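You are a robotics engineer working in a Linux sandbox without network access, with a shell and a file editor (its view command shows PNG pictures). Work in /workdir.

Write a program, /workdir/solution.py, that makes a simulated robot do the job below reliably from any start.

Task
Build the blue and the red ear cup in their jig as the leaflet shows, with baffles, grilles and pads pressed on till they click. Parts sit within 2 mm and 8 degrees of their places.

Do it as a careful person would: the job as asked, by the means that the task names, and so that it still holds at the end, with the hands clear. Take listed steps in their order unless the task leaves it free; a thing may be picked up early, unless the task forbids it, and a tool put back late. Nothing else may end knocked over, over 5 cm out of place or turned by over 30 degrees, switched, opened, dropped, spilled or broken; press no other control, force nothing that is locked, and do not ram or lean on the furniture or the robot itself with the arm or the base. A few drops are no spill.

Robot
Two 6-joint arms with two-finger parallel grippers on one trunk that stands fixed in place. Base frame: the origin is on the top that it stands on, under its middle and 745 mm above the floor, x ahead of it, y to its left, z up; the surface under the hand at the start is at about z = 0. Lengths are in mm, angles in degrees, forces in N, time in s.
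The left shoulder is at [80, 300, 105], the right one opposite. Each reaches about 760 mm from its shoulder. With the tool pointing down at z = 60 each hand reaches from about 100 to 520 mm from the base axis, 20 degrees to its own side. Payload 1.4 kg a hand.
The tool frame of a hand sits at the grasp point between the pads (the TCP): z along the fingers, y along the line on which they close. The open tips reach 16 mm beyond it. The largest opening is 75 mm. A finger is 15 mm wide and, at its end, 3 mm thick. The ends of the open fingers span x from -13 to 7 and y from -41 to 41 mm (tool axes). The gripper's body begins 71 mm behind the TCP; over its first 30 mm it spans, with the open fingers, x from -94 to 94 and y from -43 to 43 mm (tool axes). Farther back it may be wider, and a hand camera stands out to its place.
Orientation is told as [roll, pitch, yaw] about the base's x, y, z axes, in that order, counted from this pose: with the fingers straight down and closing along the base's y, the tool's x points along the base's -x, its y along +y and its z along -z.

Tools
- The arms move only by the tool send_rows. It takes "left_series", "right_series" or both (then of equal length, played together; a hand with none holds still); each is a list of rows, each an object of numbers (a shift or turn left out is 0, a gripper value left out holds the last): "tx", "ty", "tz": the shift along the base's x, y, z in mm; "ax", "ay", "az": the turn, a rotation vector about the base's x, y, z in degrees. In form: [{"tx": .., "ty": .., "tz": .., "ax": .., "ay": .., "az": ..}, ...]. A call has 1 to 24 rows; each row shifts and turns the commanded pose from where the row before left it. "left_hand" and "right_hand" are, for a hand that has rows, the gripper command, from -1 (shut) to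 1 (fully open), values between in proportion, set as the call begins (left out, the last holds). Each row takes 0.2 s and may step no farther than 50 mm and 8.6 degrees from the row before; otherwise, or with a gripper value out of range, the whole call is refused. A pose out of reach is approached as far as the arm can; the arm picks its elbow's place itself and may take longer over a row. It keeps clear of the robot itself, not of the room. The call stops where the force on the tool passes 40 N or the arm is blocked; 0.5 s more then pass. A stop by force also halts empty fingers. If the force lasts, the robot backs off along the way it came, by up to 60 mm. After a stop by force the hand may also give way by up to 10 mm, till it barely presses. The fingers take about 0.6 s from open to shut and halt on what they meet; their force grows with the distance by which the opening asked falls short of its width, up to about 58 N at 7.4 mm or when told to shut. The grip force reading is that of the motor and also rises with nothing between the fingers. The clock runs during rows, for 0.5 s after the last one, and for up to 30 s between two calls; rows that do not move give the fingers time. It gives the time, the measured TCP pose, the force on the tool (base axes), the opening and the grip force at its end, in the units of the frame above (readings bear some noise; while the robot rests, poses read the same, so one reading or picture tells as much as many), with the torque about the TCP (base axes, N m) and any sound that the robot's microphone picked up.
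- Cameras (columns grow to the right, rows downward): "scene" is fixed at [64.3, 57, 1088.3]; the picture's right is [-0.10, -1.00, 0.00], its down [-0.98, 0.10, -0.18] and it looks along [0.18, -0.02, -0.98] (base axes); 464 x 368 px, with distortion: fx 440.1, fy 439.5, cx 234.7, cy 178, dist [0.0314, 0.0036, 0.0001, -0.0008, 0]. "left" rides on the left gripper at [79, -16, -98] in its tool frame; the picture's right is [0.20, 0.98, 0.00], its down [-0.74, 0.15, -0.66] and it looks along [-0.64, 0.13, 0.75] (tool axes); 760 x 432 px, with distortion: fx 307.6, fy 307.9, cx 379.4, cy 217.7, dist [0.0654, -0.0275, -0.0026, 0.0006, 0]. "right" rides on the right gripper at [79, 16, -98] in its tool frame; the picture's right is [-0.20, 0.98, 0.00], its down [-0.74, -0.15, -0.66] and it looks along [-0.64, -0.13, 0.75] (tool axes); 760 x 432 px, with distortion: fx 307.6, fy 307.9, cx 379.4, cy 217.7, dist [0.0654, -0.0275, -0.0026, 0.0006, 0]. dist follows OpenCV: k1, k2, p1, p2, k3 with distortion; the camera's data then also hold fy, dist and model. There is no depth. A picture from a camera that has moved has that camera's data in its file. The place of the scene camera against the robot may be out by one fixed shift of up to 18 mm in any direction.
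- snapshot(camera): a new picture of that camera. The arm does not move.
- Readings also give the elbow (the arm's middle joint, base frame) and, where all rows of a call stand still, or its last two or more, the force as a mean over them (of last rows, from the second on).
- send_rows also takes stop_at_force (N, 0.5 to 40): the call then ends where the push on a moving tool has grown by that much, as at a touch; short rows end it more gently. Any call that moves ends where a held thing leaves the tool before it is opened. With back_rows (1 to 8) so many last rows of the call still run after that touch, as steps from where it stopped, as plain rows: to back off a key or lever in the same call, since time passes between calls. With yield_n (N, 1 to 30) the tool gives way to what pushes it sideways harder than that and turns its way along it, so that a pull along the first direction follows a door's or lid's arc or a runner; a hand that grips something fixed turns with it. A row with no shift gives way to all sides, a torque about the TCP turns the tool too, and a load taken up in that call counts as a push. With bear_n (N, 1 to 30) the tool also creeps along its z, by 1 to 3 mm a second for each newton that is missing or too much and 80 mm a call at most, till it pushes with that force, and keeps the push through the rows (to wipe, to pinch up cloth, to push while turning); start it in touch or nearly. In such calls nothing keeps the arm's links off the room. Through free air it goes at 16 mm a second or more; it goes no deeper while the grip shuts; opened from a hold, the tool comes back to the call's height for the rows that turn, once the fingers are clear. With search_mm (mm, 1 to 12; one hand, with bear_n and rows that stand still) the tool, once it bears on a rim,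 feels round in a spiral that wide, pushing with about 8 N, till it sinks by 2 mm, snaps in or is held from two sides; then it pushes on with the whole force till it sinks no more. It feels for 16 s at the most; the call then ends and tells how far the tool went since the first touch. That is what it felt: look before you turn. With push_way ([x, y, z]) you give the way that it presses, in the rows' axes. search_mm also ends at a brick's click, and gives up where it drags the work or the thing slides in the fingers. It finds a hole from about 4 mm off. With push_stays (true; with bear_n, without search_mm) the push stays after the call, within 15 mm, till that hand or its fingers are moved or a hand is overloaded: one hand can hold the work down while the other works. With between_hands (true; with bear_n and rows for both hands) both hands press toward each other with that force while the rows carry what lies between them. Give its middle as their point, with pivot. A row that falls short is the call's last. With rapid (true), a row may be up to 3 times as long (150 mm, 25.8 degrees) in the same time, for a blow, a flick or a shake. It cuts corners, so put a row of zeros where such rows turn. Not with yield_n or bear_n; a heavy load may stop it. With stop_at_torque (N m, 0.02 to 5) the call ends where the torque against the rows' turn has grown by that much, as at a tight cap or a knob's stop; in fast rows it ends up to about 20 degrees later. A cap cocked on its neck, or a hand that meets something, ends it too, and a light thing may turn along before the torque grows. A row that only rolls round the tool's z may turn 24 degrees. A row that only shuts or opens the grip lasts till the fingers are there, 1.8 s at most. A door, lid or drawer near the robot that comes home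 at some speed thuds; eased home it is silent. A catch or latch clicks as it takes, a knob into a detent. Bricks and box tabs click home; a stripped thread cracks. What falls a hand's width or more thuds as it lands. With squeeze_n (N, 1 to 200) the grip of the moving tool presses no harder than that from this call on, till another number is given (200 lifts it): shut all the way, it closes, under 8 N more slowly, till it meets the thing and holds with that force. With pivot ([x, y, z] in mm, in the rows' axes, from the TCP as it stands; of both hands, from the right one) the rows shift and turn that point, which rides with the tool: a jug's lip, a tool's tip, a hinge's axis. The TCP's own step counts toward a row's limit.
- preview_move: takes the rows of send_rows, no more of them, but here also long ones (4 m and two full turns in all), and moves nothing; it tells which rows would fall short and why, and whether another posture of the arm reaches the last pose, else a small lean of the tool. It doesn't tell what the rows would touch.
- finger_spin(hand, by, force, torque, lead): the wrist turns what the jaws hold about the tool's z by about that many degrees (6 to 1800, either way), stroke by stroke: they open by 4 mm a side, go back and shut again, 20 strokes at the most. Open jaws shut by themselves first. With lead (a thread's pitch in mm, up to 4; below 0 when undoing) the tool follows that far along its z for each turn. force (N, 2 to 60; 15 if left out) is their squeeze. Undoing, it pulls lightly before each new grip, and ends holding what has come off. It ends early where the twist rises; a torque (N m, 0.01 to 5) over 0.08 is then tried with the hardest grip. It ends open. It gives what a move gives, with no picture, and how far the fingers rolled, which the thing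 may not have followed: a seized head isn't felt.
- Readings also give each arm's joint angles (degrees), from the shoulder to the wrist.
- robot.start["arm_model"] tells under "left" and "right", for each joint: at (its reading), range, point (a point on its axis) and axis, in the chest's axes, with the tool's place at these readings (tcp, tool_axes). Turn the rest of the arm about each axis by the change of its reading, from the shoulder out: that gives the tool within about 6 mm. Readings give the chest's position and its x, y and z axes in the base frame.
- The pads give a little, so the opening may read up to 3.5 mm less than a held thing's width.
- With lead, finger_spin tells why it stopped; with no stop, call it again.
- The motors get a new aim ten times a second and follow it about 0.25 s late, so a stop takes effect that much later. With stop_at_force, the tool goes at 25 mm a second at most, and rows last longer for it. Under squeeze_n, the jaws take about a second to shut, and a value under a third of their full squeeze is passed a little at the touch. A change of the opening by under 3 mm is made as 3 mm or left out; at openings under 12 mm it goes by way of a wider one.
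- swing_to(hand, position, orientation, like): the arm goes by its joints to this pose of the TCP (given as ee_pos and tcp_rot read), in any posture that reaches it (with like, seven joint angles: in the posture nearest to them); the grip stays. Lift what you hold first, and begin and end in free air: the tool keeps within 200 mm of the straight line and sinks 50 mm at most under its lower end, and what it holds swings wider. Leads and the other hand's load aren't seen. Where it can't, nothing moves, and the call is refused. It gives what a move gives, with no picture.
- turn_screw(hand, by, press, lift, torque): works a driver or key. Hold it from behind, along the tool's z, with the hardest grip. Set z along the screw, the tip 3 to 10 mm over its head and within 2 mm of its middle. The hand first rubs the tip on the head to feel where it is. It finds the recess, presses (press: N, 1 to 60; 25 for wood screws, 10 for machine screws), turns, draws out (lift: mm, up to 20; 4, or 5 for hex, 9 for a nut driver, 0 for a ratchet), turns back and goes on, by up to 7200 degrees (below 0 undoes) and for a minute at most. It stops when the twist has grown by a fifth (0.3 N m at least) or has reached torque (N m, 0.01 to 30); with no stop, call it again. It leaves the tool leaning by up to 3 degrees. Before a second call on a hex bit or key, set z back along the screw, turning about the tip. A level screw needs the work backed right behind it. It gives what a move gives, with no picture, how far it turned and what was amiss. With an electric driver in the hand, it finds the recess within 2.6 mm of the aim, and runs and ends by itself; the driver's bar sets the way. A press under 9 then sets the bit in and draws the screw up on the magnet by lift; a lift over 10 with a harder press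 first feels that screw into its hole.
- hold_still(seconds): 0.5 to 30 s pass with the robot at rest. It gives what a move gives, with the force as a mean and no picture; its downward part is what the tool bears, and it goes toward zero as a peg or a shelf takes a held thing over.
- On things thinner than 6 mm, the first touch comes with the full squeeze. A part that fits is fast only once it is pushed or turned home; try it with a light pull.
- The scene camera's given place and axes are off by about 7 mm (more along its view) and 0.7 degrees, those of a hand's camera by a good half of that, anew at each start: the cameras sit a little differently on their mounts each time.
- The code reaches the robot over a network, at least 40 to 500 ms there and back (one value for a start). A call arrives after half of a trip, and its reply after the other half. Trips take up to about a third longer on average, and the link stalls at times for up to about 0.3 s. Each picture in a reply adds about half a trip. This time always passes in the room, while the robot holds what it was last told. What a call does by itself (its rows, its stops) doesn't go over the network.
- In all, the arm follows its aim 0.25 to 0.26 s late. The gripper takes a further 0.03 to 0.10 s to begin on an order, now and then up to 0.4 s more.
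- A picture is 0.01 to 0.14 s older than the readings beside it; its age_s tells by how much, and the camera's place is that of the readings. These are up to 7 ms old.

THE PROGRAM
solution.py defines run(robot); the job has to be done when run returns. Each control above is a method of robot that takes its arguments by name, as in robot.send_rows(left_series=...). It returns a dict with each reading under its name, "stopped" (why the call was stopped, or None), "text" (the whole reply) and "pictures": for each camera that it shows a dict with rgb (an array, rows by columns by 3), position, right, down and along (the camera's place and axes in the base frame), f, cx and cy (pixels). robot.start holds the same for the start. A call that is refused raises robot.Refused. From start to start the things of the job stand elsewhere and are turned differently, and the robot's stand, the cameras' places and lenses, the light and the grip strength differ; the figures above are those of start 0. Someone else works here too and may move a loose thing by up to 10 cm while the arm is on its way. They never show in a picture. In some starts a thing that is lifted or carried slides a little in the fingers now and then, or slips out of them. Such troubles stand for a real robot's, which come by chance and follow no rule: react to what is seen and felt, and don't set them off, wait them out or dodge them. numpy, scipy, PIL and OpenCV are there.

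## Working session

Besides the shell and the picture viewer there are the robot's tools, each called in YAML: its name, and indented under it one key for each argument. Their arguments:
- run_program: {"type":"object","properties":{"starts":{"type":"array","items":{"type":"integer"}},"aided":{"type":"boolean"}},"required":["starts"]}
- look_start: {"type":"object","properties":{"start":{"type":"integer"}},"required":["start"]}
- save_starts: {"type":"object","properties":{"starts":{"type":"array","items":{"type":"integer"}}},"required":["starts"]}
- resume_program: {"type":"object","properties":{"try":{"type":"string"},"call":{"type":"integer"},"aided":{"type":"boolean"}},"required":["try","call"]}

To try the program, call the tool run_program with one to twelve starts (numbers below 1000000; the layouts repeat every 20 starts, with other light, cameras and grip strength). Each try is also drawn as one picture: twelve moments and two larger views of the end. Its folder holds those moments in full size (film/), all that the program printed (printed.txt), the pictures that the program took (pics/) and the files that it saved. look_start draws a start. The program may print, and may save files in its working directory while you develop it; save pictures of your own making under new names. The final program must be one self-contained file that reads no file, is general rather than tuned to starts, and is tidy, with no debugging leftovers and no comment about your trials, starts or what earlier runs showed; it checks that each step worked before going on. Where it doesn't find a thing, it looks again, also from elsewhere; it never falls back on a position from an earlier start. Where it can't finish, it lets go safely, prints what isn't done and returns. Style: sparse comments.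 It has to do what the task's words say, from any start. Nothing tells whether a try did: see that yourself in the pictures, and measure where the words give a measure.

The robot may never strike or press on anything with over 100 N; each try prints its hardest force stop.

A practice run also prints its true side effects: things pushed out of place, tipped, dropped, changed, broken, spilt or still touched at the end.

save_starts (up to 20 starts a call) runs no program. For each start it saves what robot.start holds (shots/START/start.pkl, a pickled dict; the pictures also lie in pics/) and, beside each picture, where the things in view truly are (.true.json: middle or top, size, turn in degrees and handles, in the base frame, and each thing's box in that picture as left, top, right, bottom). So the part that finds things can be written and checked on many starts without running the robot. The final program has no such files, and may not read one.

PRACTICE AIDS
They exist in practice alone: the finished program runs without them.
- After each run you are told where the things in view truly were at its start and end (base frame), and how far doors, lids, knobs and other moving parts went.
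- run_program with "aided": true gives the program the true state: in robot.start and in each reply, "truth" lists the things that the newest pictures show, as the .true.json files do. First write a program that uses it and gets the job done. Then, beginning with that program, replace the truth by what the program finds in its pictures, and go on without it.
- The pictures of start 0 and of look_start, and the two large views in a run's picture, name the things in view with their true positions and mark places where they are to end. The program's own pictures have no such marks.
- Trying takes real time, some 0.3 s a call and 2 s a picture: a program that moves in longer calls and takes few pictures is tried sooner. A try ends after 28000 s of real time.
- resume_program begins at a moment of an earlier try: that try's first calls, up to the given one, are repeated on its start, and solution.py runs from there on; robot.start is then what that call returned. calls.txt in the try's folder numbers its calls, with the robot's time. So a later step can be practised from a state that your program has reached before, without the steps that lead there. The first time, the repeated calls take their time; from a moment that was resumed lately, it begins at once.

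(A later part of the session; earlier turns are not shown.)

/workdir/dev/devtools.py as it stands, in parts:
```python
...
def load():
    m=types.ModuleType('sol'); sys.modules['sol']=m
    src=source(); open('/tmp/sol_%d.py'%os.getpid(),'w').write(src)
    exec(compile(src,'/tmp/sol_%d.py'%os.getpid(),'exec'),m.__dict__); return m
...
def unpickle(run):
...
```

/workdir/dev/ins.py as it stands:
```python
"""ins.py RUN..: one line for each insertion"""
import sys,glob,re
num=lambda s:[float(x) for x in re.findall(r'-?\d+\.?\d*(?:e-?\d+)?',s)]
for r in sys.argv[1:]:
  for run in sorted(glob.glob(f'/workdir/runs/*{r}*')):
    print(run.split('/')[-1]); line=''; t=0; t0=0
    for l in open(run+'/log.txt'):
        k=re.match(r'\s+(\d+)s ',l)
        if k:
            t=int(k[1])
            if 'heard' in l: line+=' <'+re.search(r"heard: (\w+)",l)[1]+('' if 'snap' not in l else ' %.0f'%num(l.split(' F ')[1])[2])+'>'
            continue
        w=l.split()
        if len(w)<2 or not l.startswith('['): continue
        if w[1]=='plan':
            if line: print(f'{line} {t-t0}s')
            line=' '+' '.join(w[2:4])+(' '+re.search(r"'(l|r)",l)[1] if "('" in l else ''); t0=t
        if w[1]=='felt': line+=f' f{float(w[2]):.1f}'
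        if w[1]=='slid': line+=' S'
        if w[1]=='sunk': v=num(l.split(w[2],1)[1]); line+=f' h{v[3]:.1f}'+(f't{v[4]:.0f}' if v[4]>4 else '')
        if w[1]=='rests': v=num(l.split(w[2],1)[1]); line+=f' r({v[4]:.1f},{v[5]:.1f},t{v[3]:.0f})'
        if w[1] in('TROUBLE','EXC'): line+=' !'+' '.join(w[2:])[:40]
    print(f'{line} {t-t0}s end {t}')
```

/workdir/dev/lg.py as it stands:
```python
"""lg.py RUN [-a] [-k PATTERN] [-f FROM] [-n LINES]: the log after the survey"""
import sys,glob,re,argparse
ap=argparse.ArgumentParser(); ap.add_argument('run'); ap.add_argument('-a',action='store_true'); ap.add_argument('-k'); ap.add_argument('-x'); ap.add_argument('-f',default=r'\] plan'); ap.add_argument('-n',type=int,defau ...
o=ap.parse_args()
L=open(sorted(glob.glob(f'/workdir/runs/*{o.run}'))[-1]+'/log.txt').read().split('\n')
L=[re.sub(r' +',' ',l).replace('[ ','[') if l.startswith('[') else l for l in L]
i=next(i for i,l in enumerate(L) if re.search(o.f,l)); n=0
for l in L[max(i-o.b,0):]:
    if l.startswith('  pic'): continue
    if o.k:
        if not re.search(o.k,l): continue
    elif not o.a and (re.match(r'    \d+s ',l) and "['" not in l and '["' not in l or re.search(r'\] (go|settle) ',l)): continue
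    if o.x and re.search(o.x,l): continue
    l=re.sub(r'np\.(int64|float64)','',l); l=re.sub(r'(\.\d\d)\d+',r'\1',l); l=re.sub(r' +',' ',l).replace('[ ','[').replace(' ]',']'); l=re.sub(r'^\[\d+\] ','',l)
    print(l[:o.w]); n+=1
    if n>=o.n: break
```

run_program:
  starts: [77,78,79,68,70,72,76,64]
  aided: true

```text
start 77: the program ran to its end; ended at 1342 s after 1948 calls; force stops 0; side effects: none; picture: runs/030_start77/film.png
truly, at the start (base frame, mm): cup shell middle [236.0, -58.0, 19.0], turned -20.0 degrees; lamp lens middle [247.0, 301.0, 11.0], turned 43.0 degrees; round lamp board middle [298.0, 512.0, 7.0], turned -3.0 degrees; speaker driver middle [73.0, 166.0, 6.0], turned 141.0 degrees; cup shell middle [360.0, 20.0, 12.0], turned -167.0 degrees; lamp lens middle [424.0, -324.0, 5.0], turned -91.0 degrees; round lamp board middle [216.0, 80.0, 15.0], turned -135.0 degrees; speaker driver middle [366.0, 108.0, 6.0], turned -79.0 degrees; baffle ring middle [349.0, 411.0, 18.0], turned -89.0 degrees; ear pad middle [323.0, 326.0, 14.0], turned -143.0 degrees; baffle ring middle [348.0, -279.0, 18.0], turned -93.0 degrees; speaker grille middle [291.0, -190.0, 10.0], turned -94.0 degrees; ear pad middle [414.0, -192.0, 12.0], turned -176.0 degrees; leaflet middle [535.0, 118.0, 133.0], turned -98.0 degrees; small driver carton middle [607.0, -405.0, 50.0], turned -95.0 degrees; small pad carton middle [607.0, 545.0, 50.0], turned -92.0 degrees
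truly, at the end (base frame, mm): cup shell middle [246.0, 117.0, 20.0], turned 9.0 degrees; cup shell middle [247.0, 12.0, 20.0], turned -180.0 degrees; baffle ring middle [246.0, 117.0, 33.0], turned -150.0 degrees; speaker grille middle [246.0, 117.0, 41.0], turned -165.0 degrees; ear pad middle [246.0, 117.0, 46.0], turned 173.0 degrees; baffle ring middle [247.0, 12.0, 33.0], turned -34.0 degrees; speaker grille middle [247.0, 12.0, 41.0], turned -65.0 degrees; ear pad middle [247.0, 12.0, 46.0], turned -109.0 degrees; leaflet middle [535.0, 118.0, 133.0], turned -98.0 degrees; small driver carton middle [607.0, -405.0, 50.0], turned -95.0 degrees; small pad carton middle [607.0, 545.0, 50.0], turned -92.0 degrees
Trying again: a driver is not where it was
Trying again: the left arm was stopped (stopped in row 4 (left hand): the arm was blocked (arm near the robot's body); the commanded pose is now the measured one)
Both cups are built.

start 78: the program ran to its end; ended at 756 s after 641 calls; force stops 0; side effects: none; picture: runs/030_start78/film.png
truly, at the start (base frame, mm): cup shell middle [381.0, 180.0, 12.0], turned 100.0 degrees; lamp lens middle [176.0, 190.0, 5.0], turned -57.0 degrees; round lamp board middle [348.0, 59.0, 7.0], turned 7.0 degrees; speaker driver middle [202.0, 22.0, 14.0], turned -43.0 degrees; cup shell middle [405.0, -94.0, 16.0], turned -150.0 degrees; lamp lens middle [171.0, 109.0, 5.0], turned -4.0 degrees; round lamp board middle [429.0, -7.0, 7.0], turned -75.0 degrees; speaker driver middle [193.0, -87.0, 6.0], turned 124.0 degrees; baffle ring middle [349.0, 410.0, 18.0], turned -90.0 degrees; speaker grille middle [328.0, 323.0, 10.0], turned -61.0 degrees; ear pad middle [541.0, 317.0, 8.0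], turned 38.0 degrees; baffle ring middle [348.0, -281.0, 18.0], turned -90.0 degrees; speaker grille middle [339.0, -195.0, 10.0], turned -122.0 degrees; ear pad middle [310.0, -21.0, 14.0], turned 83.0 degrees; small driver carton middle [607.0, -405.0, 50.0], turned -95.0 degrees; leaflet middle [583.0, 25.0, 133.0], turned -91.0 degrees
truly, at the end (base frame, mm): cup shell middle [246.0, 117.0, 20.0], turned 70.0 degrees; round lamp board middle [245.0, 116.0, 21.0], turned 90.0 degrees; speaker driver middle [258.0, 535.0, 6.0], turned 51.0 degrees; cup shell middle [246.0, 13.0, 20.0], turned -90.0 degrees; lamp lens middle [246.0, 13.0, 14.0], turned 10.0 degrees; round lamp board middle [441.0, -100.0, 7.0], turned -62.0 degrees; speaker driver middle [193.0, -87.0, 6.0], turned 124.0 degrees; baffle ring middle [349.0, 410.0, 18.0], turned -90.0 degrees; speaker grille middle [328.0, 323.0, 10.0], turned -61.0 degrees; ear pad middle [541.0, 317.0, 8.0], turned 38.0 degrees; baffle ring middle [348.0, -281.0, 18.0], turned -90.0 degrees; speaker grille middle [339.0, -195.0, 10.0], turned -122.0 degrees; ear pad middle [352.0, -382.0, 8.0], turned 53.0 degrees; leaflet middle [583.0, 25.0, 133.0], turned -91.0 degrees; small driver carton middle [607.0, -405.0, 50.0], turned -95.0 degrees; small pad carton middle [607.0, 545.0, 50.0], turned -92.0 degrees
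Trying again: the fingers caught on something by a board
Trying again: a board is not where it was
Trying again: a board is not where it was
Trying again: a board is not where it was
Trying again: a board is not where it was
Trying again: a board is not where it was
Trying again: a board is not where it was
EXC

start 79: the program ran to its end; ended at 2970 s after 2830 calls; force stops 0; side effects: none; picture: runs/030_start79/film.png
truly, at the start (base frame, mm): cup shell middle [356.0, 94.0, 17.0], turned -113.0 degrees; lamp lens middle [290.0, -80.0, 13.0], turned 35.0 degrees; round lamp board middle [181.0, 64.0, 7.0], turned 14.0 degrees; speaker driver middle [144.0, 217.0, 6.0], turned 0.0 degrees; cup shell middle [439.0, 34.0, 12.0], turned 93.0 degrees; lamp lens middle [447.0, -124.0, 5.0], turned -59.0 degrees; round lamp board middle [183.0, -75.0, 7.0], turned 84.0 degrees; speaker driver middle [151.0, -326.0, 6.0], turned 132.0 degrees; baffle ring middle [399.0, 310.0, 18.0], turned -90.0 degrees; speaker grille middle [317.0, 315.0, 16.0], turned -90.0 degrees; ear pad middle [330.0, 202.0, 14.0], turned -7.0 degrees; baffle ring middle [399.0, -380.0, 18.0], turned -90.0 degrees; speaker grille middle [324.0, -322.0, 12.0], turned -76.0 degrees; ear pad middle [322.0, -500.0, 8.0], turned 7.0 degrees; small pad carton middle [657.0, 445.0, 50.0], turned -92.0 degrees; leaflet middle [599.0, -18.0, 133.0], turned -91.0 degrees
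truly, at the end (base frame, mm): cup shell middle [297.0, 17.0, 20.0], turned -123.0 degrees; cup shell middle [296.0, -87.0, 20.0], turned 75.0 degrees; baffle ring middle [297.0, 17.0, 33.0], turned -147.0 degrees; speaker grille middle [297.0, 17.0, 41.0], turned -171.0 degrees; ear pad middle [297.0, 17.0, 46.0], turned -66.0 degrees; baffle ring middle [296.0, -87.0, 33.0], turned -34.0 degrees; speaker grille middle [296.0, -87.0, 41.0], turned -49.0 degrees; ear pad middle [296.0, -87.0, 46.0], turned 80.0 degrees; small pad carton middle [657.0, 445.0, 50.0], turned -92.0 degrees; small driver carton middle [657.0, -505.0, 50.0], turned -95.0 degrees
Trying again: the fingers caught on something by a driver
Trying again: a driver is not where it was
Trying again: a driver does not go into the blue cup
Both cups are built.

start 68: the program ran to its end; ended at 968 s after 842 calls; force stops 0; side effects: none; picture: runs/030_start68/film.png
truly, at the start (base frame, mm): cup shell middle [327.0, 128.0, 18.0], turned 141.0 degrees; lamp lens middle [492.0, 223.0, 5.0], turned -112.0 degrees; round lamp board middle [430.0, 96.0, 7.0], turned -139.0 degrees; speaker driver middle [440.0, -42.0, 6.0], turned 110.0 degrees; cup shell middle [446.0, -158.0, 17.0], turned -164.0 degrees; lamp lens middle [271.0, 26.0, 13.0], turned 72.0 degrees; round lamp board middle [426.0, 16.0, 7.0], turned 177.0 degrees; speaker driver middle [202.0, -1.0, 6.0], turned -105.0 degrees; baffle ring middle [399.0, 360.0, 18.0], turned -90.0 degrees; speaker grille middle [363.0, 282.0, 10.0], turned -119.0 degrees; ear pad middle [115.0, 61.0, 8.0], turned 109.0 degrees; baffle ring middle [399.0, -330.0, 18.0], turned -90.0 degrees; speaker grille middle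 [317.0, -335.0, 16.0], turned -90.0 degrees; ear pad middle [262.0, -144.0, 12.0], turned 9.0 degrees; small driver carton middle [657.0, -455.0, 50.0], turned -95.0 degrees; small pad carton middle [657.0, 495.0, 50.0], turned -92.0 degrees
truly, at the end (base frame, mm): cup shell middle [296.0, 67.0, 20.0], turned 168.0 degrees; cup shell middle [297.0, -38.0, 20.0], turned -122.0 degrees; baffle ring middle [296.0, 67.0, 33.0], turned -151.0 degrees; speaker grille middle [296.0, 67.0, 41.0], turned -163.0 degrees; ear pad middle [296.0, 67.0, 46.0], turned 139.0 degrees; baffle ring middle [297.0, -38.0, 33.0], turned -43.0 degrees; speaker grille middle [297.0, -38.0, 41.0], turned -42.0 degrees; ear pad middle [297.0, -38.0, 46.0], turned 38.0 degrees; small driver carton middle [657.0, -455.0, 50.0], turned -95.0 degrees; small pad carton middle [657.0, 495.0, 50.0], turned -92.0 degrees
Both cups are built.

start 70: the program ran to its end; ended at 1062 s after 981 calls; force stops 0; side effects: none; picture: runs/030_start70/film.png
truly, at the start (base frame, mm): cup shell middle [423.0, -84.0, 12.0], turned -97.0 degrees; lamp lens middle [239.0, 118.0, 5.0], turned -173.0 degrees; round lamp board middle [327.0, -34.0, 15.0], turned 133.0 degrees; speaker driver middle [223.0, 396.0, 6.0], turned -177.0 degrees; cup shell middle [336.0, -278.0, 18.0], turned 26.0 degrees; lamp lens middle [311.0, 26.0, 13.0], turned 46.0 degrees; round lamp board middle [255.0, -274.0, 7.0], turned 111.0 degrees; speaker driver middle [343.0, -117.0, 14.0], turned -71.0 degrees; baffle ring middle [399.0, 310.0, 18.0], turned -90.0 degrees; speaker grille middle [399.0, 237.0, 10.0], turned -96.0 degrees; ear pad middle [410.0, 9.0, 8.0], turned -137.0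 degrees; baffle ring middle [399.0, -380.0, 18.0], turned -90.0 degrees; speaker grille middle [317.0, -385.0, 16.0], turned -90.0 degrees; ear pad middle [323.0, -520.0, 8.0], turned 120.0 degrees; leaflet middle [593.0, -59.0, 133.0], turned -88.0 degrees; small pad carton middle [657.0, 445.0, 50.0], turned -92.0 degrees
truly, at the end (base frame, mm): cup shell middle [296.0, 18.0, 20.0], turned -45.0 degrees; cup shell middle [296.0, -87.0, 20.0], turned 71.0 degrees; baffle ring middle [296.0, 18.0, 33.0], turned -140.0 degrees; speaker grille middle [296.0, 18.0, 41.0], turned -130.0 degrees; ear pad middle [296.0, 18.0, 46.0], turned -111.0 degrees; baffle ring middle [296.0, -87.0, 33.0], turned -35.0 degrees; speaker grille middle [296.0, -87.0, 41.0], turned -36.0 degrees; ear pad middle [296.0, -87.0, 46.0], turned -167.0 degrees; small pad carton middle [657.0, 445.0, 50.0], turned -92.0 degrees; leaflet middle [593.0, -59.0, 133.0], turned -88.0 degrees; small driver carton middle [657.0, -505.0, 50.0], turned -95.0 degrees
Trying again: a lens is not where it was
Both cups are built.

start 72: the program ran to its end; ended at 1355 s after 1044 calls; force stops 0; side effects: none; picture: runs/030_start72/film.png
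truly, at the start (base frame, mm): cup shell middle [538.0, 175.0, 12.0], turned -63.0 degrees; lamp lens middle [432.0, -164.0, 5.0], turned 166.0 degrees; round lamp board middle [388.0, -62.0, 7.0], turned -103.0 degrees; speaker driver middle [438.0, 312.0, 6.0], turned 163.0 degrees; cup shell middle [351.0, -376.0, 18.0], turned 8.0 degrees; lamp lens middle [416.0, -240.0, 5.0], turned 29.0 degrees; round lamp board middle [384.0, -182.0, 7.0], turned 80.0 degrees; speaker driver middle [288.0, -133.0, 14.0], turned 18.0 degrees; baffle ring middle [399.0, 210.0, 18.0], turned -90.0 degrees; speaker grille middle [340.0, 127.0, 10.0], turned -125.0 degrees; ear pad middle [209.0, 197.0, 8.0], turned -157.0 degrees; baffle ring middle [399.0, -480.0, 18.0], turned -90.0 degrees; speaker grille middle [317.0, -485.0, 16.0], turned -90.0 degrees; ear pad middle [507.0, -405.0, 8.0], turned -63.0 degrees; small pad carton middle [657.0, 345.0, 50.0], turned -92.0 degrees; leaflet middle [617.0, -96.0, 133.0], turned -88.0 degrees
truly, at the end (base frame, mm): cup shell middle [297.0, -83.0, 20.0], turned -179.0 degrees; cup shell middle [296.0, -187.0, 20.0], turned 44.0 degrees; baffle ring middle [297.0, -83.0, 33.0], turned -113.0 degrees; speaker grille middle [297.0, -83.0, 41.0], turned -168.0 degrees; ear pad middle [297.0, -83.0, 46.0], turned -72.0 degrees; baffle ring middle [296.0, -187.0, 33.0], turned -37.0 degrees; speaker grille middle [296.0, -187.0, 41.0], turned -63.0 degrees; ear pad middle [296.0, -187.0, 46.0], turned -23.0 degrees; small pad carton middle [657.0, 345.0, 50.0], turned -92.0 degrees; leaflet middle [617.0, -96.0, 133.0], turned -88.0 degrees
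Trying again: a grille is not where it was
Trying again: a grille sits badly in the fingers
Trying again: there is no clear way to a pad
Trying again: there is no clear way to a pad
Trying again: a pad does not sit well in the blue cup
Both cups are built.

start 76: the program ran to its end; ended at 896 s after 770 calls; force stops 0; side effects: none; picture: runs/030_start76/film.png
truly, at the start (base frame, mm): cup shell middle [153.0, 186.0, 12.0], turned -116.0 degrees; lamp lens middle [388.0, -3.0, 5.0], turned -7.0 degrees; round lamp board middle [216.0, 315.0, 7.0], turned -156.0 degrees; speaker driver middle [545.0, 218.0, 6.0], turned 155.0 degrees; cup shell middle [152.0, -101.0, 12.0], turned -68.0 degrees; lamp lens middle [418.0, -52.0, 5.0], turned 146.0 degrees; round lamp board middle [430.0, -110.0, 7.0], turned -152.0 degrees; baffle ring middle [398.0, 310.0, 18.0], turned -85.0 degrees; speaker grille middle [363.0, 207.0, 10.0], turned -79.0 degrees; ear pad middle [200.0, 91.0, 8.0], turned -48.0 degrees; baffle ring middle [399.0, -380.0, 18.0], turned -90.0 degrees; speaker grille middle [314.0, -287.0, 10.0], turned -84.0 degrees; ear pad middle [390.0, -232.0, 14.0], turned -166.0 degrees; small pad carton middle [657.0, 445.0, 50.0], turned -92.0 degrees; leaflet middle [614.0, -66.0, 133.0], turned -92.0 degrees; small driver carton middle [657.0, -505.0, 50.0], turned -95.0 degrees
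truly, at the end (base frame, mm): cup shell middle [297.0, 18.0, 20.0], turned 166.0 degrees; cup shell middle [297.0, -88.0, 20.0], turned -57.0 degrees; baffle ring middle [297.0, 18.0, 33.0], turned -133.0 degrees; speaker grille middle [297.0, 18.0, 41.0], turned -112.0 degrees; ear pad middle [297.0, 18.0, 46.0], turned -40.0 degrees; baffle ring middle [297.0, -88.0, 33.0], turned -35.0 degrees; speaker grille middle [297.0, -88.0, 41.0], turned -73.0 degrees; ear pad middle [297.0, -88.0, 46.0], turned -140.0 degrees; small pad carton middle [657.0, 445.0, 50.0], turned -92.0 degrees; leaflet middle [614.0, -66.0, 133.0], turned -92.0 degrees; small driver carton middle [657.0, -505.0, 50.0], turned -95.0 degrees
Both cups are built.

start 64: the program ran to its end; ended at 1105 s after 888 calls; force stops 0; side effects: none; picture: runs/030_start64/film.png
truly, at the start (base frame, mm): cup shell middle [419.0, 285.0, 18.0], turned -146.0 degrees; speaker driver middle [426.0, 79.0, 6.0], turned 145.0 degrees; cup shell middle [505.0, -350.0, 12.0], turned 104.0 degrees; speaker driver middle [360.0, -133.0, 12.0], turned 147.0 degrees; baffle ring middle [399.0, 411.0, 18.0], turned -87.0 degrees; speaker grille middle [317.0, 415.0, 16.0], turned -90.0 degrees; ear pad middle [424.0, 169.0, 8.0], turned -165.0 degrees; baffle ring middle [399.0, -280.0, 18.0], turned -90.0 degrees; speaker grille middle [347.0, -212.0, 10.0], turned -85.0 degrees; ear pad middle [174.0, -283.0, 8.0], turned -88.0 degrees; small driver carton middle [657.0, -405.0, 50.0], turned -95.0 degrees; leaflet middle [613.0, -43.0, 133.0], turned -86.0 degrees; small pad carton middle [657.0, 545.0, 50.0], turned -92.0 degrees
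truly, at the end (base frame, mm): cup shell middle [296.0, 118.0, 20.0], turned 178.0 degrees; cup shell middle [296.0, 12.0, 20.0], turned -127.0 degrees; baffle ring middle [296.0, 118.0, 33.0], turned -137.0 degrees; speaker grille middle [296.0, 118.0, 41.0], turned -142.0 degrees; ear pad middle [296.0, 118.0, 46.0], turned -127.0 degrees; baffle ring middle [296.0, 12.0, 33.0], turned -35.0 degrees; speaker grille middle [296.0, 12.0, 41.0], turned -46.0 degrees; small driver carton middle [657.0, -405.0, 50.0], turned -95.0 degrees
Trying again: the right arm was stopped (stopped in row 8 (right hand): the arm was blocked (arm near the robot's body); the commanded pose is now the measured one)
Both cups are built.
```

```bash
cd /workdir; python dev/ins.py 030_start78 030_start77 030_start79 030_start72 030_start64 | cut -c1-210; python dev/lg.py 030_start78 -f "plan board red" -k "TROUBLE|plan|found|sight board|fit board|gripped|miss" -w 200 | head -40
```

```text
030_start78
 shell blue l h0.4 r(-0.1,-0.6,t0) 72s
 aside pad r 40s
 aside driver l S 35s
 shell red r S h-0.4 r(0.1,-2.1,t1) 62s
 lens blue l f0.7 h0.0 r(-0.1,0.2,t0) 67s
 lens red 0s
 aside lens l 81s
 lens red l S S f2.5 h0.2 r(0.2,0.1,t0) 61s
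 board blue l f0.5 h0.1 r(-0.0,-0.2,t0) 46s
 board red r !the fingers caught on something by a boa 39s
 board red l !a board is not where it was 28s
 board red 0s
 aside board !a board is not where it was 14s
 board red 0s
 aside board !a board is not where it was 15s
 board red 0s
 aside board !a board is not where it was 15s
 board red 0s
 aside board !a board is not where it was 15s
 board red 0s
 aside board !a board is not where it was !Traceback (most recent call last): 0s end 756
030_start77
 aside board r S 62s
 shell blue l S h0.9 r(-0.1,-0.6,t0) 39s
 shell red r S h0.2 r(0.1,-1.8,t0) 56s
 lens blue l f-0.7 h0.5 r(0.3,1.2,t0) 69s
 lens red r S f0.8 h0.2 r(0.3,0.3,t0) 56s
 board blue l S f-1.0 h0.1 r(-0.4,-0.5,t0) 49s
 board red r f1.5 h0.2 r(0.2,-0.1,t0) 60s
 baffle blue l h2.0 r(-0.2,1.3,t1) <snap 23> r(0.3,0.9,t0) 62s
 baffle red r S h1.4 r(0.1,0.7,t0) <snap 21> r(0.1,-0.6,t0) 70s
 driver blue 0s
 aside driver !a driver is not where it was 174s
 driver blue l !the left arm was stopped (stopped in row 18s
 driver blue l f-0.5 h2.0 r(-0.3,1.9,t0) r(0.0,1.3,t0) r(-0.2,0.4,t0) 150s
 driver red l S f-0.7 h0.8 r(0.4,0.3,t0) 48s
 grille blue l h2.1 r(0.0,1.2,t0) <snap 23> r(-0.0,2.5,t0) r(0.0,0.7,t0) 68s
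 grille red r h2.3 r(-0.1,0.9,t0) <snap 23> r(0.2,0.9,t2) 62s
 pad blue l h1.1 r(-0.1,1.9,t0) <snap 16> r(-0.1,1.1,t0) 58s
 pad red r S h1.0 r(0.6,0.3,t0) <snap 23> r(0.6,-0.5,t0) 70s end 1342
030_start79
 shell blue l h0.7 r(0.1,-0.2,t0) 62s
 aside lens l 29s
 shell red r h-0.7 r(0.4,-1.4,t0) 51s
 lens blue l f1.3 h0.3 r(-0.0,0.3,t0) 57s
 lens red r f-0.1 h0.2 r(-0.0,0.4,t0) 66s
 board blue l S f-0.4 h0.2 r(-0.2,0.0,t0) 46s
 board red r f0.4 h0.1 r(-0.4,-0.1,t0) 49s
 baffle blue l h2.2 r(-0.3,0.6,t0) <snap 28> r(-0.1,-0.3,t0) 69s
 baffle red r h1.1 r(0.1,0.3,t0) <snap 22> r(-0.1,-0.3,t0) 55s
 driver blue l !the fingers caught on something by a dri 58s
 driver blue l 0s
 aside driver l !a driver is not where it was 66s
 driver blue l 0s
 aside driver l S 68s
 driver blue l f-6.9 h6.6 f-1.0 h6.5 f-6.5 h6.4 f-6.8 h6.6 f-6.7 h6.4 f-6.6 h6.4 f-6.7 h6.5 f-6.5 h6.5 f-6.8 h6.6 f-6.6 h6.5 f-6.5 h6.4 f-6.8 h6.3 f-6.6 h6.3 f-6.3 h6.6 !a driver does not go into the blue cup 9
 driver blue r S f-0.9 h0.9 r(0.3,0.7,t0) 59s
 driver red r 0s
 aside driver r 47s
 driver red r f-0.9 h1.7 r(0.2,1.4,t0) 51s
 grille blue l h5.6 h5.7 h5.6 h5.9 h5.7 h5.8 h5.9 h5.7 h5.8 h2.1 r(0.2,1.9,t0) <snap 16> r(0.0,0.9,t0) 533s
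 grille red r S h5.5 h1.2 r(-0.4,1.1,t0) <snap 29> r(0.0,0.8,t0) 74s
 pad blue l h7.4 h7.4 h7.3 h7.1 h7.4 h7.1 S h1.6 r(-0.3,2.2,t0) <snap 28> r(-0.3,1.0,t0) 375s
 pad red r S h0.3 r(-0.1,1.6,t0) <snap 24> r(-0.2,0.8,t0) 66s end 2970
030_start72
 aside driver r 50s
 shell blue l S h0.6 r(-0.1,-1.0,t0) r(-0.1,-0.3,t0) 70s
 shell red r h-0.2 r(0.0,-2.0,t1) 34s
 lens blue r f0.0 h0.3 r(0.0,0.1,t0) 59s
 lens red r f-0.2 h0.7 r(-0.2,0.3,t0) 53s
 board blue r f-1.0 h0.2 r(0.6,0.3,t0) 52s
 board red r f-1.0 h0.2 r(0.2,0.2,t0) 49s
 baffle blue l h2.2 r(0.1,1.1,t0) r(0.2,0.8,t0) <snap 22> r(0.5,-1.7,t0) 85s
 baffle red r h0.3 r(-0.1,-0.3,t2) <snap 28> r(-0.0,-0.3,t0) 61s
 driver blue l f-1.0 h2.0 r(-0.2,0.3,t0) r(-0.3,0.9,t0) 75s
 driver red r S f-1.2 h1.1 r(0.5,0.8,t0) 48s
 grille blue r !a grille is not where it was 29s
 grille blue l h0.9 r(-0.1,2.0,t0) r(-0.0,1.8,t0) <snap 22> r(0.0,0.5,t0) 98s
 grille red r S !a grille sits badly in the fingers 39s
 grille red r h1.3 r(-0.2,1.4,t0) <snap 23> r(-0.1,0.8,t0) 63s
 pad blue r !there is no clear way to a pad 0s
 pad blue r !there is no clear way to a pad 0s
 pad blue l S h4.6t8 r(-0.4,4.1,t0) r(-0.0,4.5,t1) r(0.0,4.5,t1) r(0.1,3.8,t1) r(0.5,2.2,t0) r(0.0,5.1,t0) r(0.8,4.6,t0) !a pad does not sit well in the blue cup 131s
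 pad blue r S S h4.8t7 S h4.7t8 r(0.3,4.1,t0) r(0.1,3.7,t1) r(0.6,3.5,t1) r(0.3,1.5,t0) r(-0.1,3.5,t1) r(-0.5,2.8,t0) <snap 27> r(-0.3,1.1,t0) 131s
 pad red r S h2.7t8 r(-0.1,1.4,t0) <snap 22> r(-0.1,1.1,t0) 63s end 1355
030_start64
 shell blue l h1.3 r(-0.2,0.1,t0) 51s
 shell red r h0.2 r(0.5,-1.0,t0) 50s
 lens blue l f1.2 h0.2 r(-0.2,0.2,t0) 58s
 lens red r f-0.2 h0.2 r(0.1,0.4,t0) 60s
 board blue l f-0.5 h0.3 r(-0.2,0.2,t0) 59s
 board red l S f0.1 h-0.5 r(-0.3,-0.2,t0) 53s
 baffle blue l S h1.4 r(0.3,0.8,t2) <snap 24> r(0.0,-0.0,t0) 61s
 baffle red r h0.9 r(-0.2,1.1,t1) <snap 15> r(0.4,0.6,t0) 71s
 driver blue l f-0.5 h1.4 r(0.2,0.1,t0) 59s
 driver red r f-0.6 h1.7 r(-0.4,0.2,t0) 55s
 grille blue l S h1.9 r(-0.2,1.6,t0) <snap 23> r(0.1,1.9,t1) r(0.1,0.5,t0) 56s
 grille red r h5.1 h1.8 r(0.2,1.2,t0) <snap 29> r(0.0,0.7,t0) 90s
 pad blue l h1.7 r(0.0,2.2,t0) <snap 22> r(-0.0,1.4,t0) 65s
 pad red r !the right arm was stopped (stopped in ro 13s
 pad red r 0s
 aside pad r 60s
 pad red r h1.7 r(-0.0,1.9,t0) <snap 22> r(-0.0,1.3,t0) 72s end 1105
plan board red [428. -6. 9.] 1.8 ('right', 0, 4)
 sight board pic 112 agr 0.91 at [430.3 -4.4 8.5] tilt 0.1 moved [2.4 1.8 -0.1] TRUE [429.0, -7.0, 7.0] t0 y-75.0
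 sight board pic 113 agr 0.91 at [429.2 -3.4 8.5] tilt 0.5 moved [-1.1 1. -0.] TRUE [429.0, -7.0, 7.0] t0 y-75.0
miss [-0.5 -0.2 -0.1 0. 0.1 0.9]
gripped board 9 19.5
TROUBLE the fingers caught on something by a board
plan board red [429. -3. 8.] 3.4 ('left', 180, 17)
 sight board pic 114 agr 0.00 at [429.2 -3.4 8.5] tilt 0.5 moved [0. 0. 0.] TRUE [441.0, -100.0, 7.0] t20 y-62.0
TROUBLE a board is not where it was
fit board None [441.22 -101.41 10.] ((0.87), array([444. , -100.5, 5.2]), 19)
found board None [444. -100.5 5.2] 19 0.87
plan board red [444. -101. 5.] inf None
plan aside board [444. -101. 5.] None
TROUBLE a board is not where it was
fit board None [441.98 -98.51 10.] ((0.89), array([440.9, -98.7, 9.4]), 20)
found board None [440.9 -98.7 9.4] 20 0.89
plan board red [441. -99. 9.] inf None
plan aside board [441. -99. 9.] None
TROUBLE a board is not where it was
fit board None [440.89 -98.75 10.] ((0.89), array([441.3, -99. , 8.9]), 20)
found board None [441.3 -99. 8.9] 20 0.89
plan board red [441. -99. 9.] inf None
plan aside board [441. -99. 9.] None
TROUBLE a board is not where it was
fit board None [441.25 -99. 10.] ((0.88), array([440.7, -98.9, 9.4]), 20)
found board None [440.7 -98.9 9.4] 20 0.88
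plan board red [441. -99. 9.] inf None
plan aside board [441. -99. 9.] None
TROUBLE a board is not where it was
fit board None [442.74 -98.85 10.] ((0.9), array([441.1, -99.1, 8.9]), 20)
found board None [441.1 -99.1 8.9] 20 0.9
plan board red [441. -99. 9.] inf None
plan aside board [441. -99. 9.] None
TROUBLE a board is not where it was
 return move_aside(bench, other, None if other is part else plan_aside(bench, other)[1])
 trace("TROUBLE", trouble) # DEV
```

```bash
cd /workdir; python dev/lg.py 030_start79 -a -f "plan driver blue" -n 75 -x "settle|n2 " -w 200
```

```text
plan driver blue [144. 218. 6.] 4.3 ('left', (255), 4)
 658s r n11 tip [259.1 -336.5 126.] F [4.2 0.4 2.9] gap 37.8 
go right [257. -335. 140.] 8.36 9
 662s l n14 tip [159.9 222.9 66.8] F [2.2 -1. 2.2] gap 54.1 {'left_hand': 0.43} 
 663s l n5 tip [145.8 219.3 46.1] F [-0.4 0.4 3.7] gap 54.1 {'left_hand': 0.43} 
go left [145. 218. 63.] 19.87 17
 sight driver pic 125 agr 0.70 at [144.1 215.9 6.2] tilt 0.4 moved [0. -2.2 0.1] TRUE [144.0, 217.0, 6.0] t0 y0.0
 665s l n5 tip [144.8 217.3 22.3] F [1.4 -0.8 3.2] gap 54.1 ["left hand out of reach, approached as far as the arm can: row 3 (row 3: the arm would meet the robot's body; short by 5.0 mm and 0.0 degre
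regained left [0. 0. 0.] [0.15 -0.03 -0. 0.27 0.04 0.13]
 sight driver pic 126 agr 0.62 at [144.4 216. 5.8] tilt 0.3 moved [0.3 0. -0.4] TRUE [144.0, 217.0, 6.0] t0 y0.0
 667s l n3 tip [145.4 215.4 21.8] F [0.2 -2.8 2.7] gap 54.1 ["left hand out of reach, approached as far as the arm can: row 1 (row 1: the arm would meet the robot's body; short by 4.0 mm and 1.0 degre
regained left [0. 0. 0.] [-0.06 0.03 -0.1 -0. -0.04 0.07]
regained left [0. 0. 0.] [0.08 -0.02 0.01 -0.04 0.05 0.1]
regained left [0. 0. 4.] [0.07 -0.31 -0.77 0.53 -0.05 -0.]
regained left [2.83 -2.83 8.] [-0.02 0.43 -0.89 0.82 0.08 -0.22]
regained left [0. 0. 0.] [0.13 0.01 -0. -0.01 0.03 0.01]
regained left [0. 0. 0.] [0.01 -0.01 0. -0.01 -0.02 -0.03]
regained left [0. 0. 0.] [-0. -0.01 -0. -0.02 -0.02 -0.]
regained left [0. 0. 0.] [-0. -0.01 -0. -0.02 -0.02 -0.]
regained left [0. 0. 0.] [0.05 -0.01 0. -0.02 0.01 0.01]
regained left [0. 0. 0.] [-0. -0.01 0. -0.02 -0.02 -0.]
regained left [0. 0. 0.] [-0. -0.01 0. -0.02 -0.02 -0.]
regained left [0. 0. 0.] [0.01 0.01 -0.01 -0.01 -0.01 0.]
regained left [0. 0. 0.] [0.09 -0.02 0.01 -0.03 -0.01 0.]
regained left [0. 0. 0.] [0.09 -0.02 0.01 -0.03 -0.01 0.]
regained left [0. 0. 0.] [0.08 0.02 0.01 -0.05 0.02 -0.01]
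regained left [0. 0. 0.] [0.08 0. -0. -0.01 0.03 -0.01]
regained left [0. 0. 0.] [0.08 -0.01 0.01 -0.02 0.03 -0.01]
regained left [0. 0. 0.] [0.07 0.01 -0. -0.02 0.04 0.08]
miss [1.2 -1.1 5.9 1.3 2.1 0.7]
 701s l n7 tip [145.5 214.3 12.5] F [-0.2 0.5 -0.1] gap 10.1 {'squeeze_n': 30, 'left_hand': -1.0} 
gripped driver 40 10.1
 703s l n4 tip [145.5 214.3 12.5] F [0.1 -0.9 -0.6] gap 53.8 {'left_hand': 0.43} 
TROUBLE the fingers caught on something by a driver
 705s l n8 tip [145.8 215.9 59.] F [-0.9 -1. -3.7] gap 53.8 
plan driver blue [144. 216. 6.] 12.9 ('left', (345), -22)
plan aside driver [144. 216. 6.] ('left', (345), -22, array([198., 43., 1.]))
 758s l n16 tip [140.7 217.6 48.6] F [1.2 0.5 3.] gap 53.8 {'left_hand': 0.43} 
go left [147. 215. 63.] 13.84 14
 sight driver pic 127 agr 0.06 at [144. 216.6 5.8] tilt 0.2 moved [-0.4 0.6 0.] TRUE [130.0, 221.0, 6.0] t0 y-1.0
TROUBLE a driver is not where it was
 760s l n4 tip [142. 217.2 61.] F [-0.3 -0.4 -3.7] gap 53.8 
 762s l n7 tip [202.2 158.7 134.6] F [1.3 -0.3 -2.] gap 9.6 {'left_hand': -1.0} 
go left [202. 159. 150.] 6.86 5
 765s l n11 tip [202.9 157.9 115.] F [3.6 -2.3 2.] gap 0.0 {'left_hand': -1.0} 
go left [202. 159. 130.] 10.90 9
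 769s l n14 tip [195.3 166.4 114.7] F [-0.2 2.4 -0.5] gap 0.0 {'left_hand': -1.0} 
 771s l n5 tip [201.7 158. 112.8] F [0.9 -0.3 2.2] gap 0.0 {'left_hand': -1.0} 
go left [202. 159. 130.] 10.83 17
fit driver None [130.4 219.99 10.] ((0.7), array([130.8, 221. , 5.9]), 1)
found driver None [130.8 221. 5.9] 1 0.7
plan driver blue [131. 221. 6.] 10.9 ('left', (15), -14)
plan aside driver [131. 221. 6.] ('left', (15), -14, array([198., 43., 1.]))
 792s l n14 tip [137.6 225.2 64.5] F [2.2 -1.5 1.9] gap 54.1 {'left_hand': 0.43} 
 794s l n6 tip [128.1 221.3 47.6] F [0. 1.9 2.8] gap 54.1 {'left_hand': 0.43} 
go left [132. 223. 63.] 16.29 18
 sight driver pic 131 agr 0.75 at [130.3 221.1 6.1] tilt 2.0 moved [-0.5 -0. 0.2] TRUE [130.0, 221.0, 6.0] t0 y-1.0
 796s l n5 tip [127.4 221.4 18.9] F [-1.4 -0.4 1.6] gap 54.1 
 sight driver pic 132 agr 0.71 at [130.7 221.3 6.] tilt 2.3 moved [0.3 0.2 -0.1] TRUE [130.0, 221.0, 6.0] t0 y-1.0
 797s l n3 tip [129.7 220.8 12.1] F [0.3 -0.9 2.7] gap 54.1 
miss [-0.3 1.6 0.3 -0.4 0.1 -5.1]
 820s l n7 tip [127.6 222.3 8.] F [-1.2 1.1 -0.1] gap 38.3 {'squeeze_n': 30, 'left_hand': -1.0} 
gripped driver 40 38.3
 822s l n5 tip [127.1 222. 31.] F [0.5 0.6 -3.9] gap 38.3 
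 sight driver pic 133 agr 0.65 at [129. 222.1 28.9] tilt 3.5 moved [0.1 0.2 -0.2] TRUE [128.0, 222.0, 29.0] t1 y-5.0
 sight driver pic 133 agr 0.74 at [129.6 222.1 27.6] tilt 0.4 moved [0.7 0.5 -1.4] TRUE [128.0, 222.0, 29.0] t1 y-5.0
held [-0.1 0.2 0.1 -0.1 0.1 0.] [0.78 0.74]
 826s l n15 tip [196. 44.2 38.8] F [-0.5 -0.8 2.4] gap 38.3 
go left [199. 41. 53.] 11.52 13
 sight driver pic 134 agr 0.68 at [196.1 41.9 36.4] tilt 0.5 moved [-0.1 -0.2 0.] TRUE [196.0, 41.0, 37.0] t3 y-80.0
 sight driver pic 134 agr 0.87 at [196.5 42. 35.9] tilt 3.3 moved [0.6 0.1 -0.5] TRUE [196.0, 41.0, 37.0] t3 y-80.0
slid [-0.2 0.6 0.4 -3.4 0.8 -0.9] [0.81 0.87]
 827s l n4 tip [198.7 45.4 18.] F [-1.2 -0.6 2.6] gap 38.3 
 831s l n5 tip [199.3 47.1 9.5] F [-0.8 1.2 2.1] gap 38.3 
dipped 2.26 [-0.8 1.2 2.1]
```

```bash
cd /workdir; python dev/lg.py 030_start79 -a -f "^.*dipped 2.26 .-0.8" -n 62 -x "settle|n2 " -w 220
```

```text
dipped 2.26 [-0.8 1.2 2.1]
 833s l n5 tip [200.5 47.8 9.] F [-0.3 3.4 2.8] gap 38.3 
dipped 0.58 [-0.3 3.4 2.8]
 834s l n5 tip [200.7 48.1 8.9] F [-1. 3. 3.8] gap 38.3 
dipped 0.06 [-1. 3. 3.8]
 837s l n4 tip [202.4 49. 8.8] F [1.1 -2.9 0.5] gap 46.3 {'left_hand': 0.22} 
 839s l n8 tip [203.5 50.8 41.4] F [0.5 -1.1 -3.7] gap 46.3 
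 sight driver pic 135 agr 0.81 at [200.5 46.1 5.5] tilt 0.4 moved [-0.8 -0.3 -0.6] TRUE [201.0, 46.0, 6.0] t0 y-88.0
plan driver blue [201. 46. 5.] 1.2 ('left', (30), 4)
 844s l n9 tip [201.8 46.8 45.2] F [-0.1 -2. 2.3] gap 54.2 {'left_hand': 0.43} 
go left [200. 46. 62.] 29.38 7
 sight driver pic 136 agr 0.76 at [202. 45.1 5.5] tilt 0.9 moved [1.5 -1. -0.] TRUE [201.0, 46.0, 6.0] t0 y-88.0
 846s l n5 tip [204.3 45.1 17.6] F [0.7 0. 2.4] gap 54.2 
 sight driver pic 137 agr 0.71 at [202. 44.6 5.3] tilt 1.0 moved [0. -0.5 -0.2] TRUE [201.0, 46.0, 6.0] t0 y-88.0
 847s l n3 tip [204.2 43.6 9.7] F [-0.3 0.3 2.8] gap 54.2 
miss [1.4 0.6 0.5 0.5 -0.4 -5.8]
 869s l n7 tip [205.2 45.4 6.4] F [0.6 0.8 0.7] gap 38.9 {'squeeze_n': 30, 'left_hand': -1.0} 
gripped driver 40 38.9
 871s l n5 tip [205.1 47.2 27.4] F [-1. -0.5 -3.3] gap 38.9 
 sight driver pic 138 agr 0.69 at [205.4 47.7 26.5] tilt 1.5 moved [0.3 0.1 -0.] TRUE [204.0, 49.0, 27.0] t0 y-91.0
 sight driver pic 138 agr 0.67 at [205.4 47.7 26.5] tilt 1.1 moved [0.3 0.1 -0.] TRUE [204.0, 49.0, 27.0] t0 y-91.0
held [-0. 0.4 0. 0.1 0. -0.] [0.82 0.67]
 873s l n6 tip [299.7 17.4 68.6] F [-5.6 7. -2.1] gap 38.9 
go left [297. 18. 82.] 19.09 4
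anchor 137 0.71 [-1.25 -1.36 -0.07 -0.02 -0.1 -0.48]
 sight shell pic 139 agr 0.81 at [297.5 18.2 22.4] tilt 0.0 moved [0.2 0.8 -0.3] TRUE [297.0, 18.0, 20.0] t0 y-118.0
 sight driver pic 139 agr 0.96 at [300.4 18.4 67.7] tilt 0.3 moved [0.1 -0.1 -0.3] TRUE [299.0, 20.0, 68.0] t1 y-80.0
 sight driver pic 139 agr 0.97 at [300.6 18.2 67.3] tilt 0.6 moved [0.3 -0.4 -0.6] TRUE [299.0, 20.0, 68.0] t1 y-80.0
held [-0.1 0. 0.3 0.1 0.1 -0.] [1.09 0.97]
 875s l n5 tip [298.6 17.8 52.3] F [1.3 -0.5 2.7] gap 38.9 
anchor 145 0.75 [0.24 -0.64 0.56 -0.02 -0.07 -0.01]
 sight shell pic 140 agr 0.90 at [297.5 18.1 22.4] tilt 0.0 moved [0.2 0.7 -0.3] TRUE [297.0, 18.0, 20.0] t0 y-118.0
 sight driver pic 140 agr 0.87 at [298.5 17.8 48.] tilt 0.2 moved [0. -0.1 -0.2] TRUE [298.0, 19.0, 49.0] t1 y-84.0
 sight driver pic 140 agr 0.88 at [298.6 17.6 47.9] tilt 0.3 moved [0.1 -0.2 -0.3] TRUE [298.0, 19.0, 49.0] t1 y-84.0
held [-0.1 -0. 0.2 -0. 0.1 -0.] [1. 0.88]
 886s l n3 tip [296.6 14.9 48.2] F [1.2 -0.4 2.] gap 38.9 
 898s l n5 tip [297.3 17.3 42.6] F [-2.4 3.1 -0.9] gap 38.9 
dipped 5.45 [-2.4 3.1 -0.9]
 899s l n5 tip [298.6 17.5 37.8] F [-2. 4.2 0.] gap 38.8 
dipped 4.82 [-2. 4.2 0.]
 sight shell pic 141 agr 0.94 at [297.3 17.5 22.7] tilt 0.0 moved [0. 0.1 -0.] TRUE [297.0, 18.0, 20.0] t0 y-118.0
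 sight driver pic 141 agr 0.77 at [297.9 17. 36.3] tilt 1.1 moved [-0. -0.1 0.1] TRUE [297.0, 18.0, 37.0] t2 y-88.0
 sight driver pic 141 agr 0.75 at [298. 16.7 36.] tilt 0.7 moved [0.1 -0.5 -0.2] TRUE [297.0, 18.0, 37.0] t2 y-88.0
held [-0.1 -0.1 -0. 0. -0.2 -0.] [0.9 0.75]
felt -6.93 1.3 [0.5 -0.2 0.3] [0.36 -0.49 -0.79]
 901s l n6 tip [298.6 17.4 44.4] F [1.1 -0.3 -3.1] gap 38.9 
 sight shell pic 142 agr 0.31 at [297.5 17.4 22.8] tilt 0.0 moved [0.2 0. 0.] TRUE [298.0, 17.0, 20.0] t0 y-116.0
 sight driver pic 142 agr 0.81 at [300.4 18.2 45.2] tilt 1.3 moved [-0. -0.1 -0.1] TRUE [300.0, 19.0, 46.0] t2 y-91.0
 sight driver pic 142 agr 0.81 at [300.5 18. 45.] tilt 1.3 moved [-0. -0.3 -0.3] TRUE [300.0, 19.0, 46.0] t2 y-91.0
held [-0.1 -0.1 0.1 0.2 0.1 -0.] [0.94 0.81]
aim [0. 0. -0.] [2.83 1.32 0.] 9.33 1.2
 sight shell pic 143 agr 0.69 at [297.5 17.3 22.8] tilt 0.0 moved [0.2 -0.1 0.] TRUE [298.0, 17.0, 20.0] t0 y-116.0
 sight driver pic 143 agr 0.83 at [300.1 17.8 45.2] tilt 1.2 moved [-0. -0.1 -0.1] TRUE [300.0, 19.0, 46.0] t2 y-92.0
 sight driver pic 143 agr 0.83 at [300.1 17.5 45.] tilt 1.2 moved [0. -0.3 -0.4] TRUE [300.0, 19.0, 46.0] t2 y-92.0
held [-0. -0.1 0.1 0.1 0.1 -0.] [0.96 0.83]
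aim [0. 0. -0.] [2.45 0.91 0.] 9.4 1.2
 sight shell pic 144 agr 0.75 at [297.4 17.3 22.8] tilt 0.0 moved [0.1 -0.1 0.] TRUE [298.0, 17.0, 20.0] t0 y-116.0
 sight driver pic 144 agr 0.90 at [300.2 17.8 45.5] tilt 1.2 moved [-0. -0. -0.1] TRUE [300.0, 19.0, 47.0] t2 y-92.0
 sight driver pic 144 agr 0.87 at [300.1 17.8 45.5] tilt 1.4 moved [-0.1 0. -0.] TRUE [300.0, 19.0, 47.0] t2 y-92.0
held [0. -0. 0.1 0.2 0.1 -0.] [1.03 0.87]
aim [0. 0. -0.] [2.51 0.93 0.] 9.63 1.1
 sight shell pic 145 agr 0.76 at [297.4 17.4 22.8] tilt 0.0 moved [0.1 -0. 0.] TRUE [298.0, 17.0, 20.0] t0 y-116.0
```

```bash
cd /workdir; cat > /tmp/t.py <<'EOF'
import sys; sys.path.insert(0,'/workdir/dev')
import devtools as D, numpy as np
np.set_printoptions(precision=1,suppress=True,linewidth=220)
m=D.load(); d=D.unpickle('030_start79')
last=-99
for s,aim,bef,ang,F,M,t in d['sends']:
    if s=='left' and (655<t<800 and t-last>2.5 or t>800 and t-last>150): print(t,aim-ang,ang); last=t
EOF
python /tmp/t.py; python dev/lg.py 030_start79 -a -f "667s l n3" -n 70 -w 330 | grep -v regained | cut -c1-8,40-330 | sed -n '1,8p;28,45p'
```

```text
661.5 [ 0.6 -0.6  0.7 -0.6 -0.4 -1.2] [ 49.4 -28.8 134.9  70.9  88.5 -40.9]
664.7 [ 0.6  0.1  1.7 -2.2  0.3  0.9] [ 58.7 -29.2 145.4  61.9  88.3 -47.5]
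668.6 [ 0.7  0.3 -0.1  0.3  0.7  0.2] [ 56.8 -26.6 145.6  59.9  86.9 -47.8]
671.5 [ 1.  -0.2 -1.   1.   0.   0. ] [ 56.5 -26.6 147.7  57.6  86.8 -48.1]
674.2 [ 0.2 -0.2 -0.  -0.2 -0.   0. ] [ 56.5 -26.6 147.6  58.3  86.9 -48.1]
678.0 [ 0.1 -0.2  0.5 -0.6 -0.  -0. ] [ 56.8 -26.6 146.4  59.2  86.9 -48.1]
681.4 [ 0.1 -0.2  0.5 -0.6  0.  -0. ] [ 56.8 -26.6 146.4  59.2  86.8 -48.1]
684.8 [ 0.1 -0.2  0.5 -0.6  0.  -0.1] [ 56.8 -26.8 146.4  59.2  86.8 -48.1]
688.2 [ 0.1 -0.2  0.5 -0.6 -0.  -0.1] [ 56.8 -26.8 146.4  59.2  86.9 -48.1]
691.6 [-0.1 -0.2  0.5 -0.6 -0.  -0.1] [ 57.  -26.8 146.4  59.2  86.9 -48.1]
695.0 [-0.  -0.2  0.5 -0.6 -0.  -0.1] [ 56.9 -26.8 146.4  59.2  86.9 -48.1]
698.5 [-0.  -0.2  0.5 -0.6 -0.   0. ] [ 56.9 -26.8 146.4  59.2  86.9 -48.2]
701.4 [-0.  -0.1 -0.1  0.  -0.1 -0.1] [ 56.8 -26.9 146.4  59.2  86.9 -48.2]
705.1 [ 0.  -0.2 -1.1  0.6  0.1 -0.4] [ 56.  -29.8 137.   71.   86.9 -48.6]
758.0 [ 0.1  0.9  0.5 -0.8 -0.7  0.7] [ 32.7  -2.  128.9  74.3  85.   14.8]
761.9 [ 0.5 -1.  -0.5  0.4  0.6 -0.3] [ 45.7  -5.9 104.   81.4  90.5   0.6]
765.1 [-0.3 -0.9  0.8 -0.6 -0.1  0.8] [ 35.7 -10.5 112.6  76.9  90.5  50.9]
769.2 [ 0.3  0.1  0.1 -0.   0.2 -1.8] [ 52.4 -10.5 112.4  77.1  90.6 -30.2]
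792.2 [-0.2 -0.6  0.7 -0.7 -0.9  1.9] [ 26.1 -19.6 133.6  74.3  83.8  18.6]
795.9 [-1.4  0.5  0.9 -0.7 -0.9  1.1] [ 20.5 -17.8 144.7  63.7  81.1  31.3]
798.5 [-1.1 -0.8 -0.1  0.6 -0.1  0.9] [ 20.9 -14.3 145.4  60.7  81.   31.1]
949.2 [-0.  -0.2 -0.1  0.   0.1  1.8] [52.  27.7 82.7 64.6 90.7 -7.3]
1099.3 [-0.  -0.2 -0.1  0.  -0.   1.7] [ 52.3  29.3  80.8  66.2  90.6 -15.7]
1250.7 [-0.   2.2 -0.  -0.1 -0.   2.2] [ 52.   28.6  82.8  64.4  90.9 -15. ]
1401.2 [ 0.1 -0.2 -0.1  0.   0.   1.8] [ 52.   29.1  80.8  66.2  90.  -15.6]
1551.4 [-0.  -0.2 -0.1  0.  -0.   1.8] [ 52.5  28.9  81.3  66.2  91.  -17.3]
1702.2 [-0.1 -0.1 -0.1  0.  -0.   2.2] [ 52.3  28.3  81.9  65.4  90.7 -15.2]
1929.0 [ 0.1  1.   0.7 -0.6  0.5  3.2] [ -2.1   3.8 113.6  58.7  92.5   1. ]
2080.0 [-0.  -0.2 -0.1  0.  -0.   1.6] [ 52.   28.7  82.2  64.7  90.5 -11.3]
2230.9 [ 0.   2.  -0.1  0.1  0.   1.8] [ 52.1  29.4  81.8  65.2  90.1 -16.6]
2381.5 [-0.  -0.2 -0.  -0.  -0.   1.6] [51.6 29.1 81.7 65.2 90.5 -8. ]
2536.7 [-0.2  1.1  1.  -1.  -0.7  3. ] [ 20.4  10.9 106.1  59.4  91.    3.2]
2687.2 [-0.1  2.3 -0.1  0.   0.2  1.6] [ 52.4  28.3  82.5  65.   90.6 -17.3]
2837.4 [-0.  -0.2 -0.1 -0.  -0.   1.5] [51.5 27.9 82.1 65.2 90.6 -6.8]
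 667s l 2 -2.8 2.7] gap 54.1 ["left hand out of reach, approached as far as the arm can: row 1 (row 1: the arm would meet the robot's body; short by 4.0 mm and 1.0 degrees)"]
 669s l 5 -0.2 -0.5] gap 54.1 
 670s l  -0.4 3.6] gap 54.1 ["left hand out of reach, approached as far as the arm can: row 1 (row 1: the arm would meet the robot's body; short by 9.0 mm and 3.0 degrees)"]
 672s l  0.7 -1.3] gap 54.1 
 672s l  1.3 -1.1] gap 54.1 ["left hand out of reach, approached as far as the arm can: row 1 (row 1: the arm would meet the robot's body; short by 8.0 mm and 3.0 degrees)"]
 674s l  -0.2 -1.4] gap 54.1 ["left hand out of reach, approached as far as the arm can: row 1 (row 1: the arm would meet the robot's body; short by 10.0 mm and 3.0 degrees)"]
 676s l  -0.7 0.7] gap 54.1 ["left hand out of reach, approached as far as the arm can: row 1 (row 1: the arm would meet the robot's body; short by 12.0 mm and 3.0 degrees)"]
 678s l 1 -0.2 -0.1] gap 54.1 ["left hand out of reach, approached as far as the arm can: row 1 (row 1: the arm would meet the robot's body; short by 11.0 mm and 3.0 degrees)"]
 705s l 9 -1. -3.7] gap 53.8 
plan drileft', (345), -22)
plan asi', (345), -22, array([198., 43., 1.]))
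 758s l .2 0.5 3.] gap 53.8 {'left_hand': 0.43} 
go left 
 sight d 216.6 5.8] tilt 0.2 moved [-0.4 0.6 0.] TRUE [130.0, 221.0, 6.0] t0 y-1.0
TROUBLE 
 760s l  -0.4 -3.7] gap 53.8 
 762s l .3 -0.3 -2.] gap 9.6 {'left_hand': -1.0} 
go left 
 765s l .6 -2.3 2.] gap 0.0 {'left_hand': -1.0} 
go left 
 769s l -0.2 2.4 -0.5] gap 0.0 {'left_hand': -1.0} 
 771s l 9 -0.3 2.2] gap 0.0 {'left_hand': -1.0} 
go left 
fit driv7), array([130.8, 221. , 5.9]), 1)
found dr7
plan drileft', (15), -14)
```

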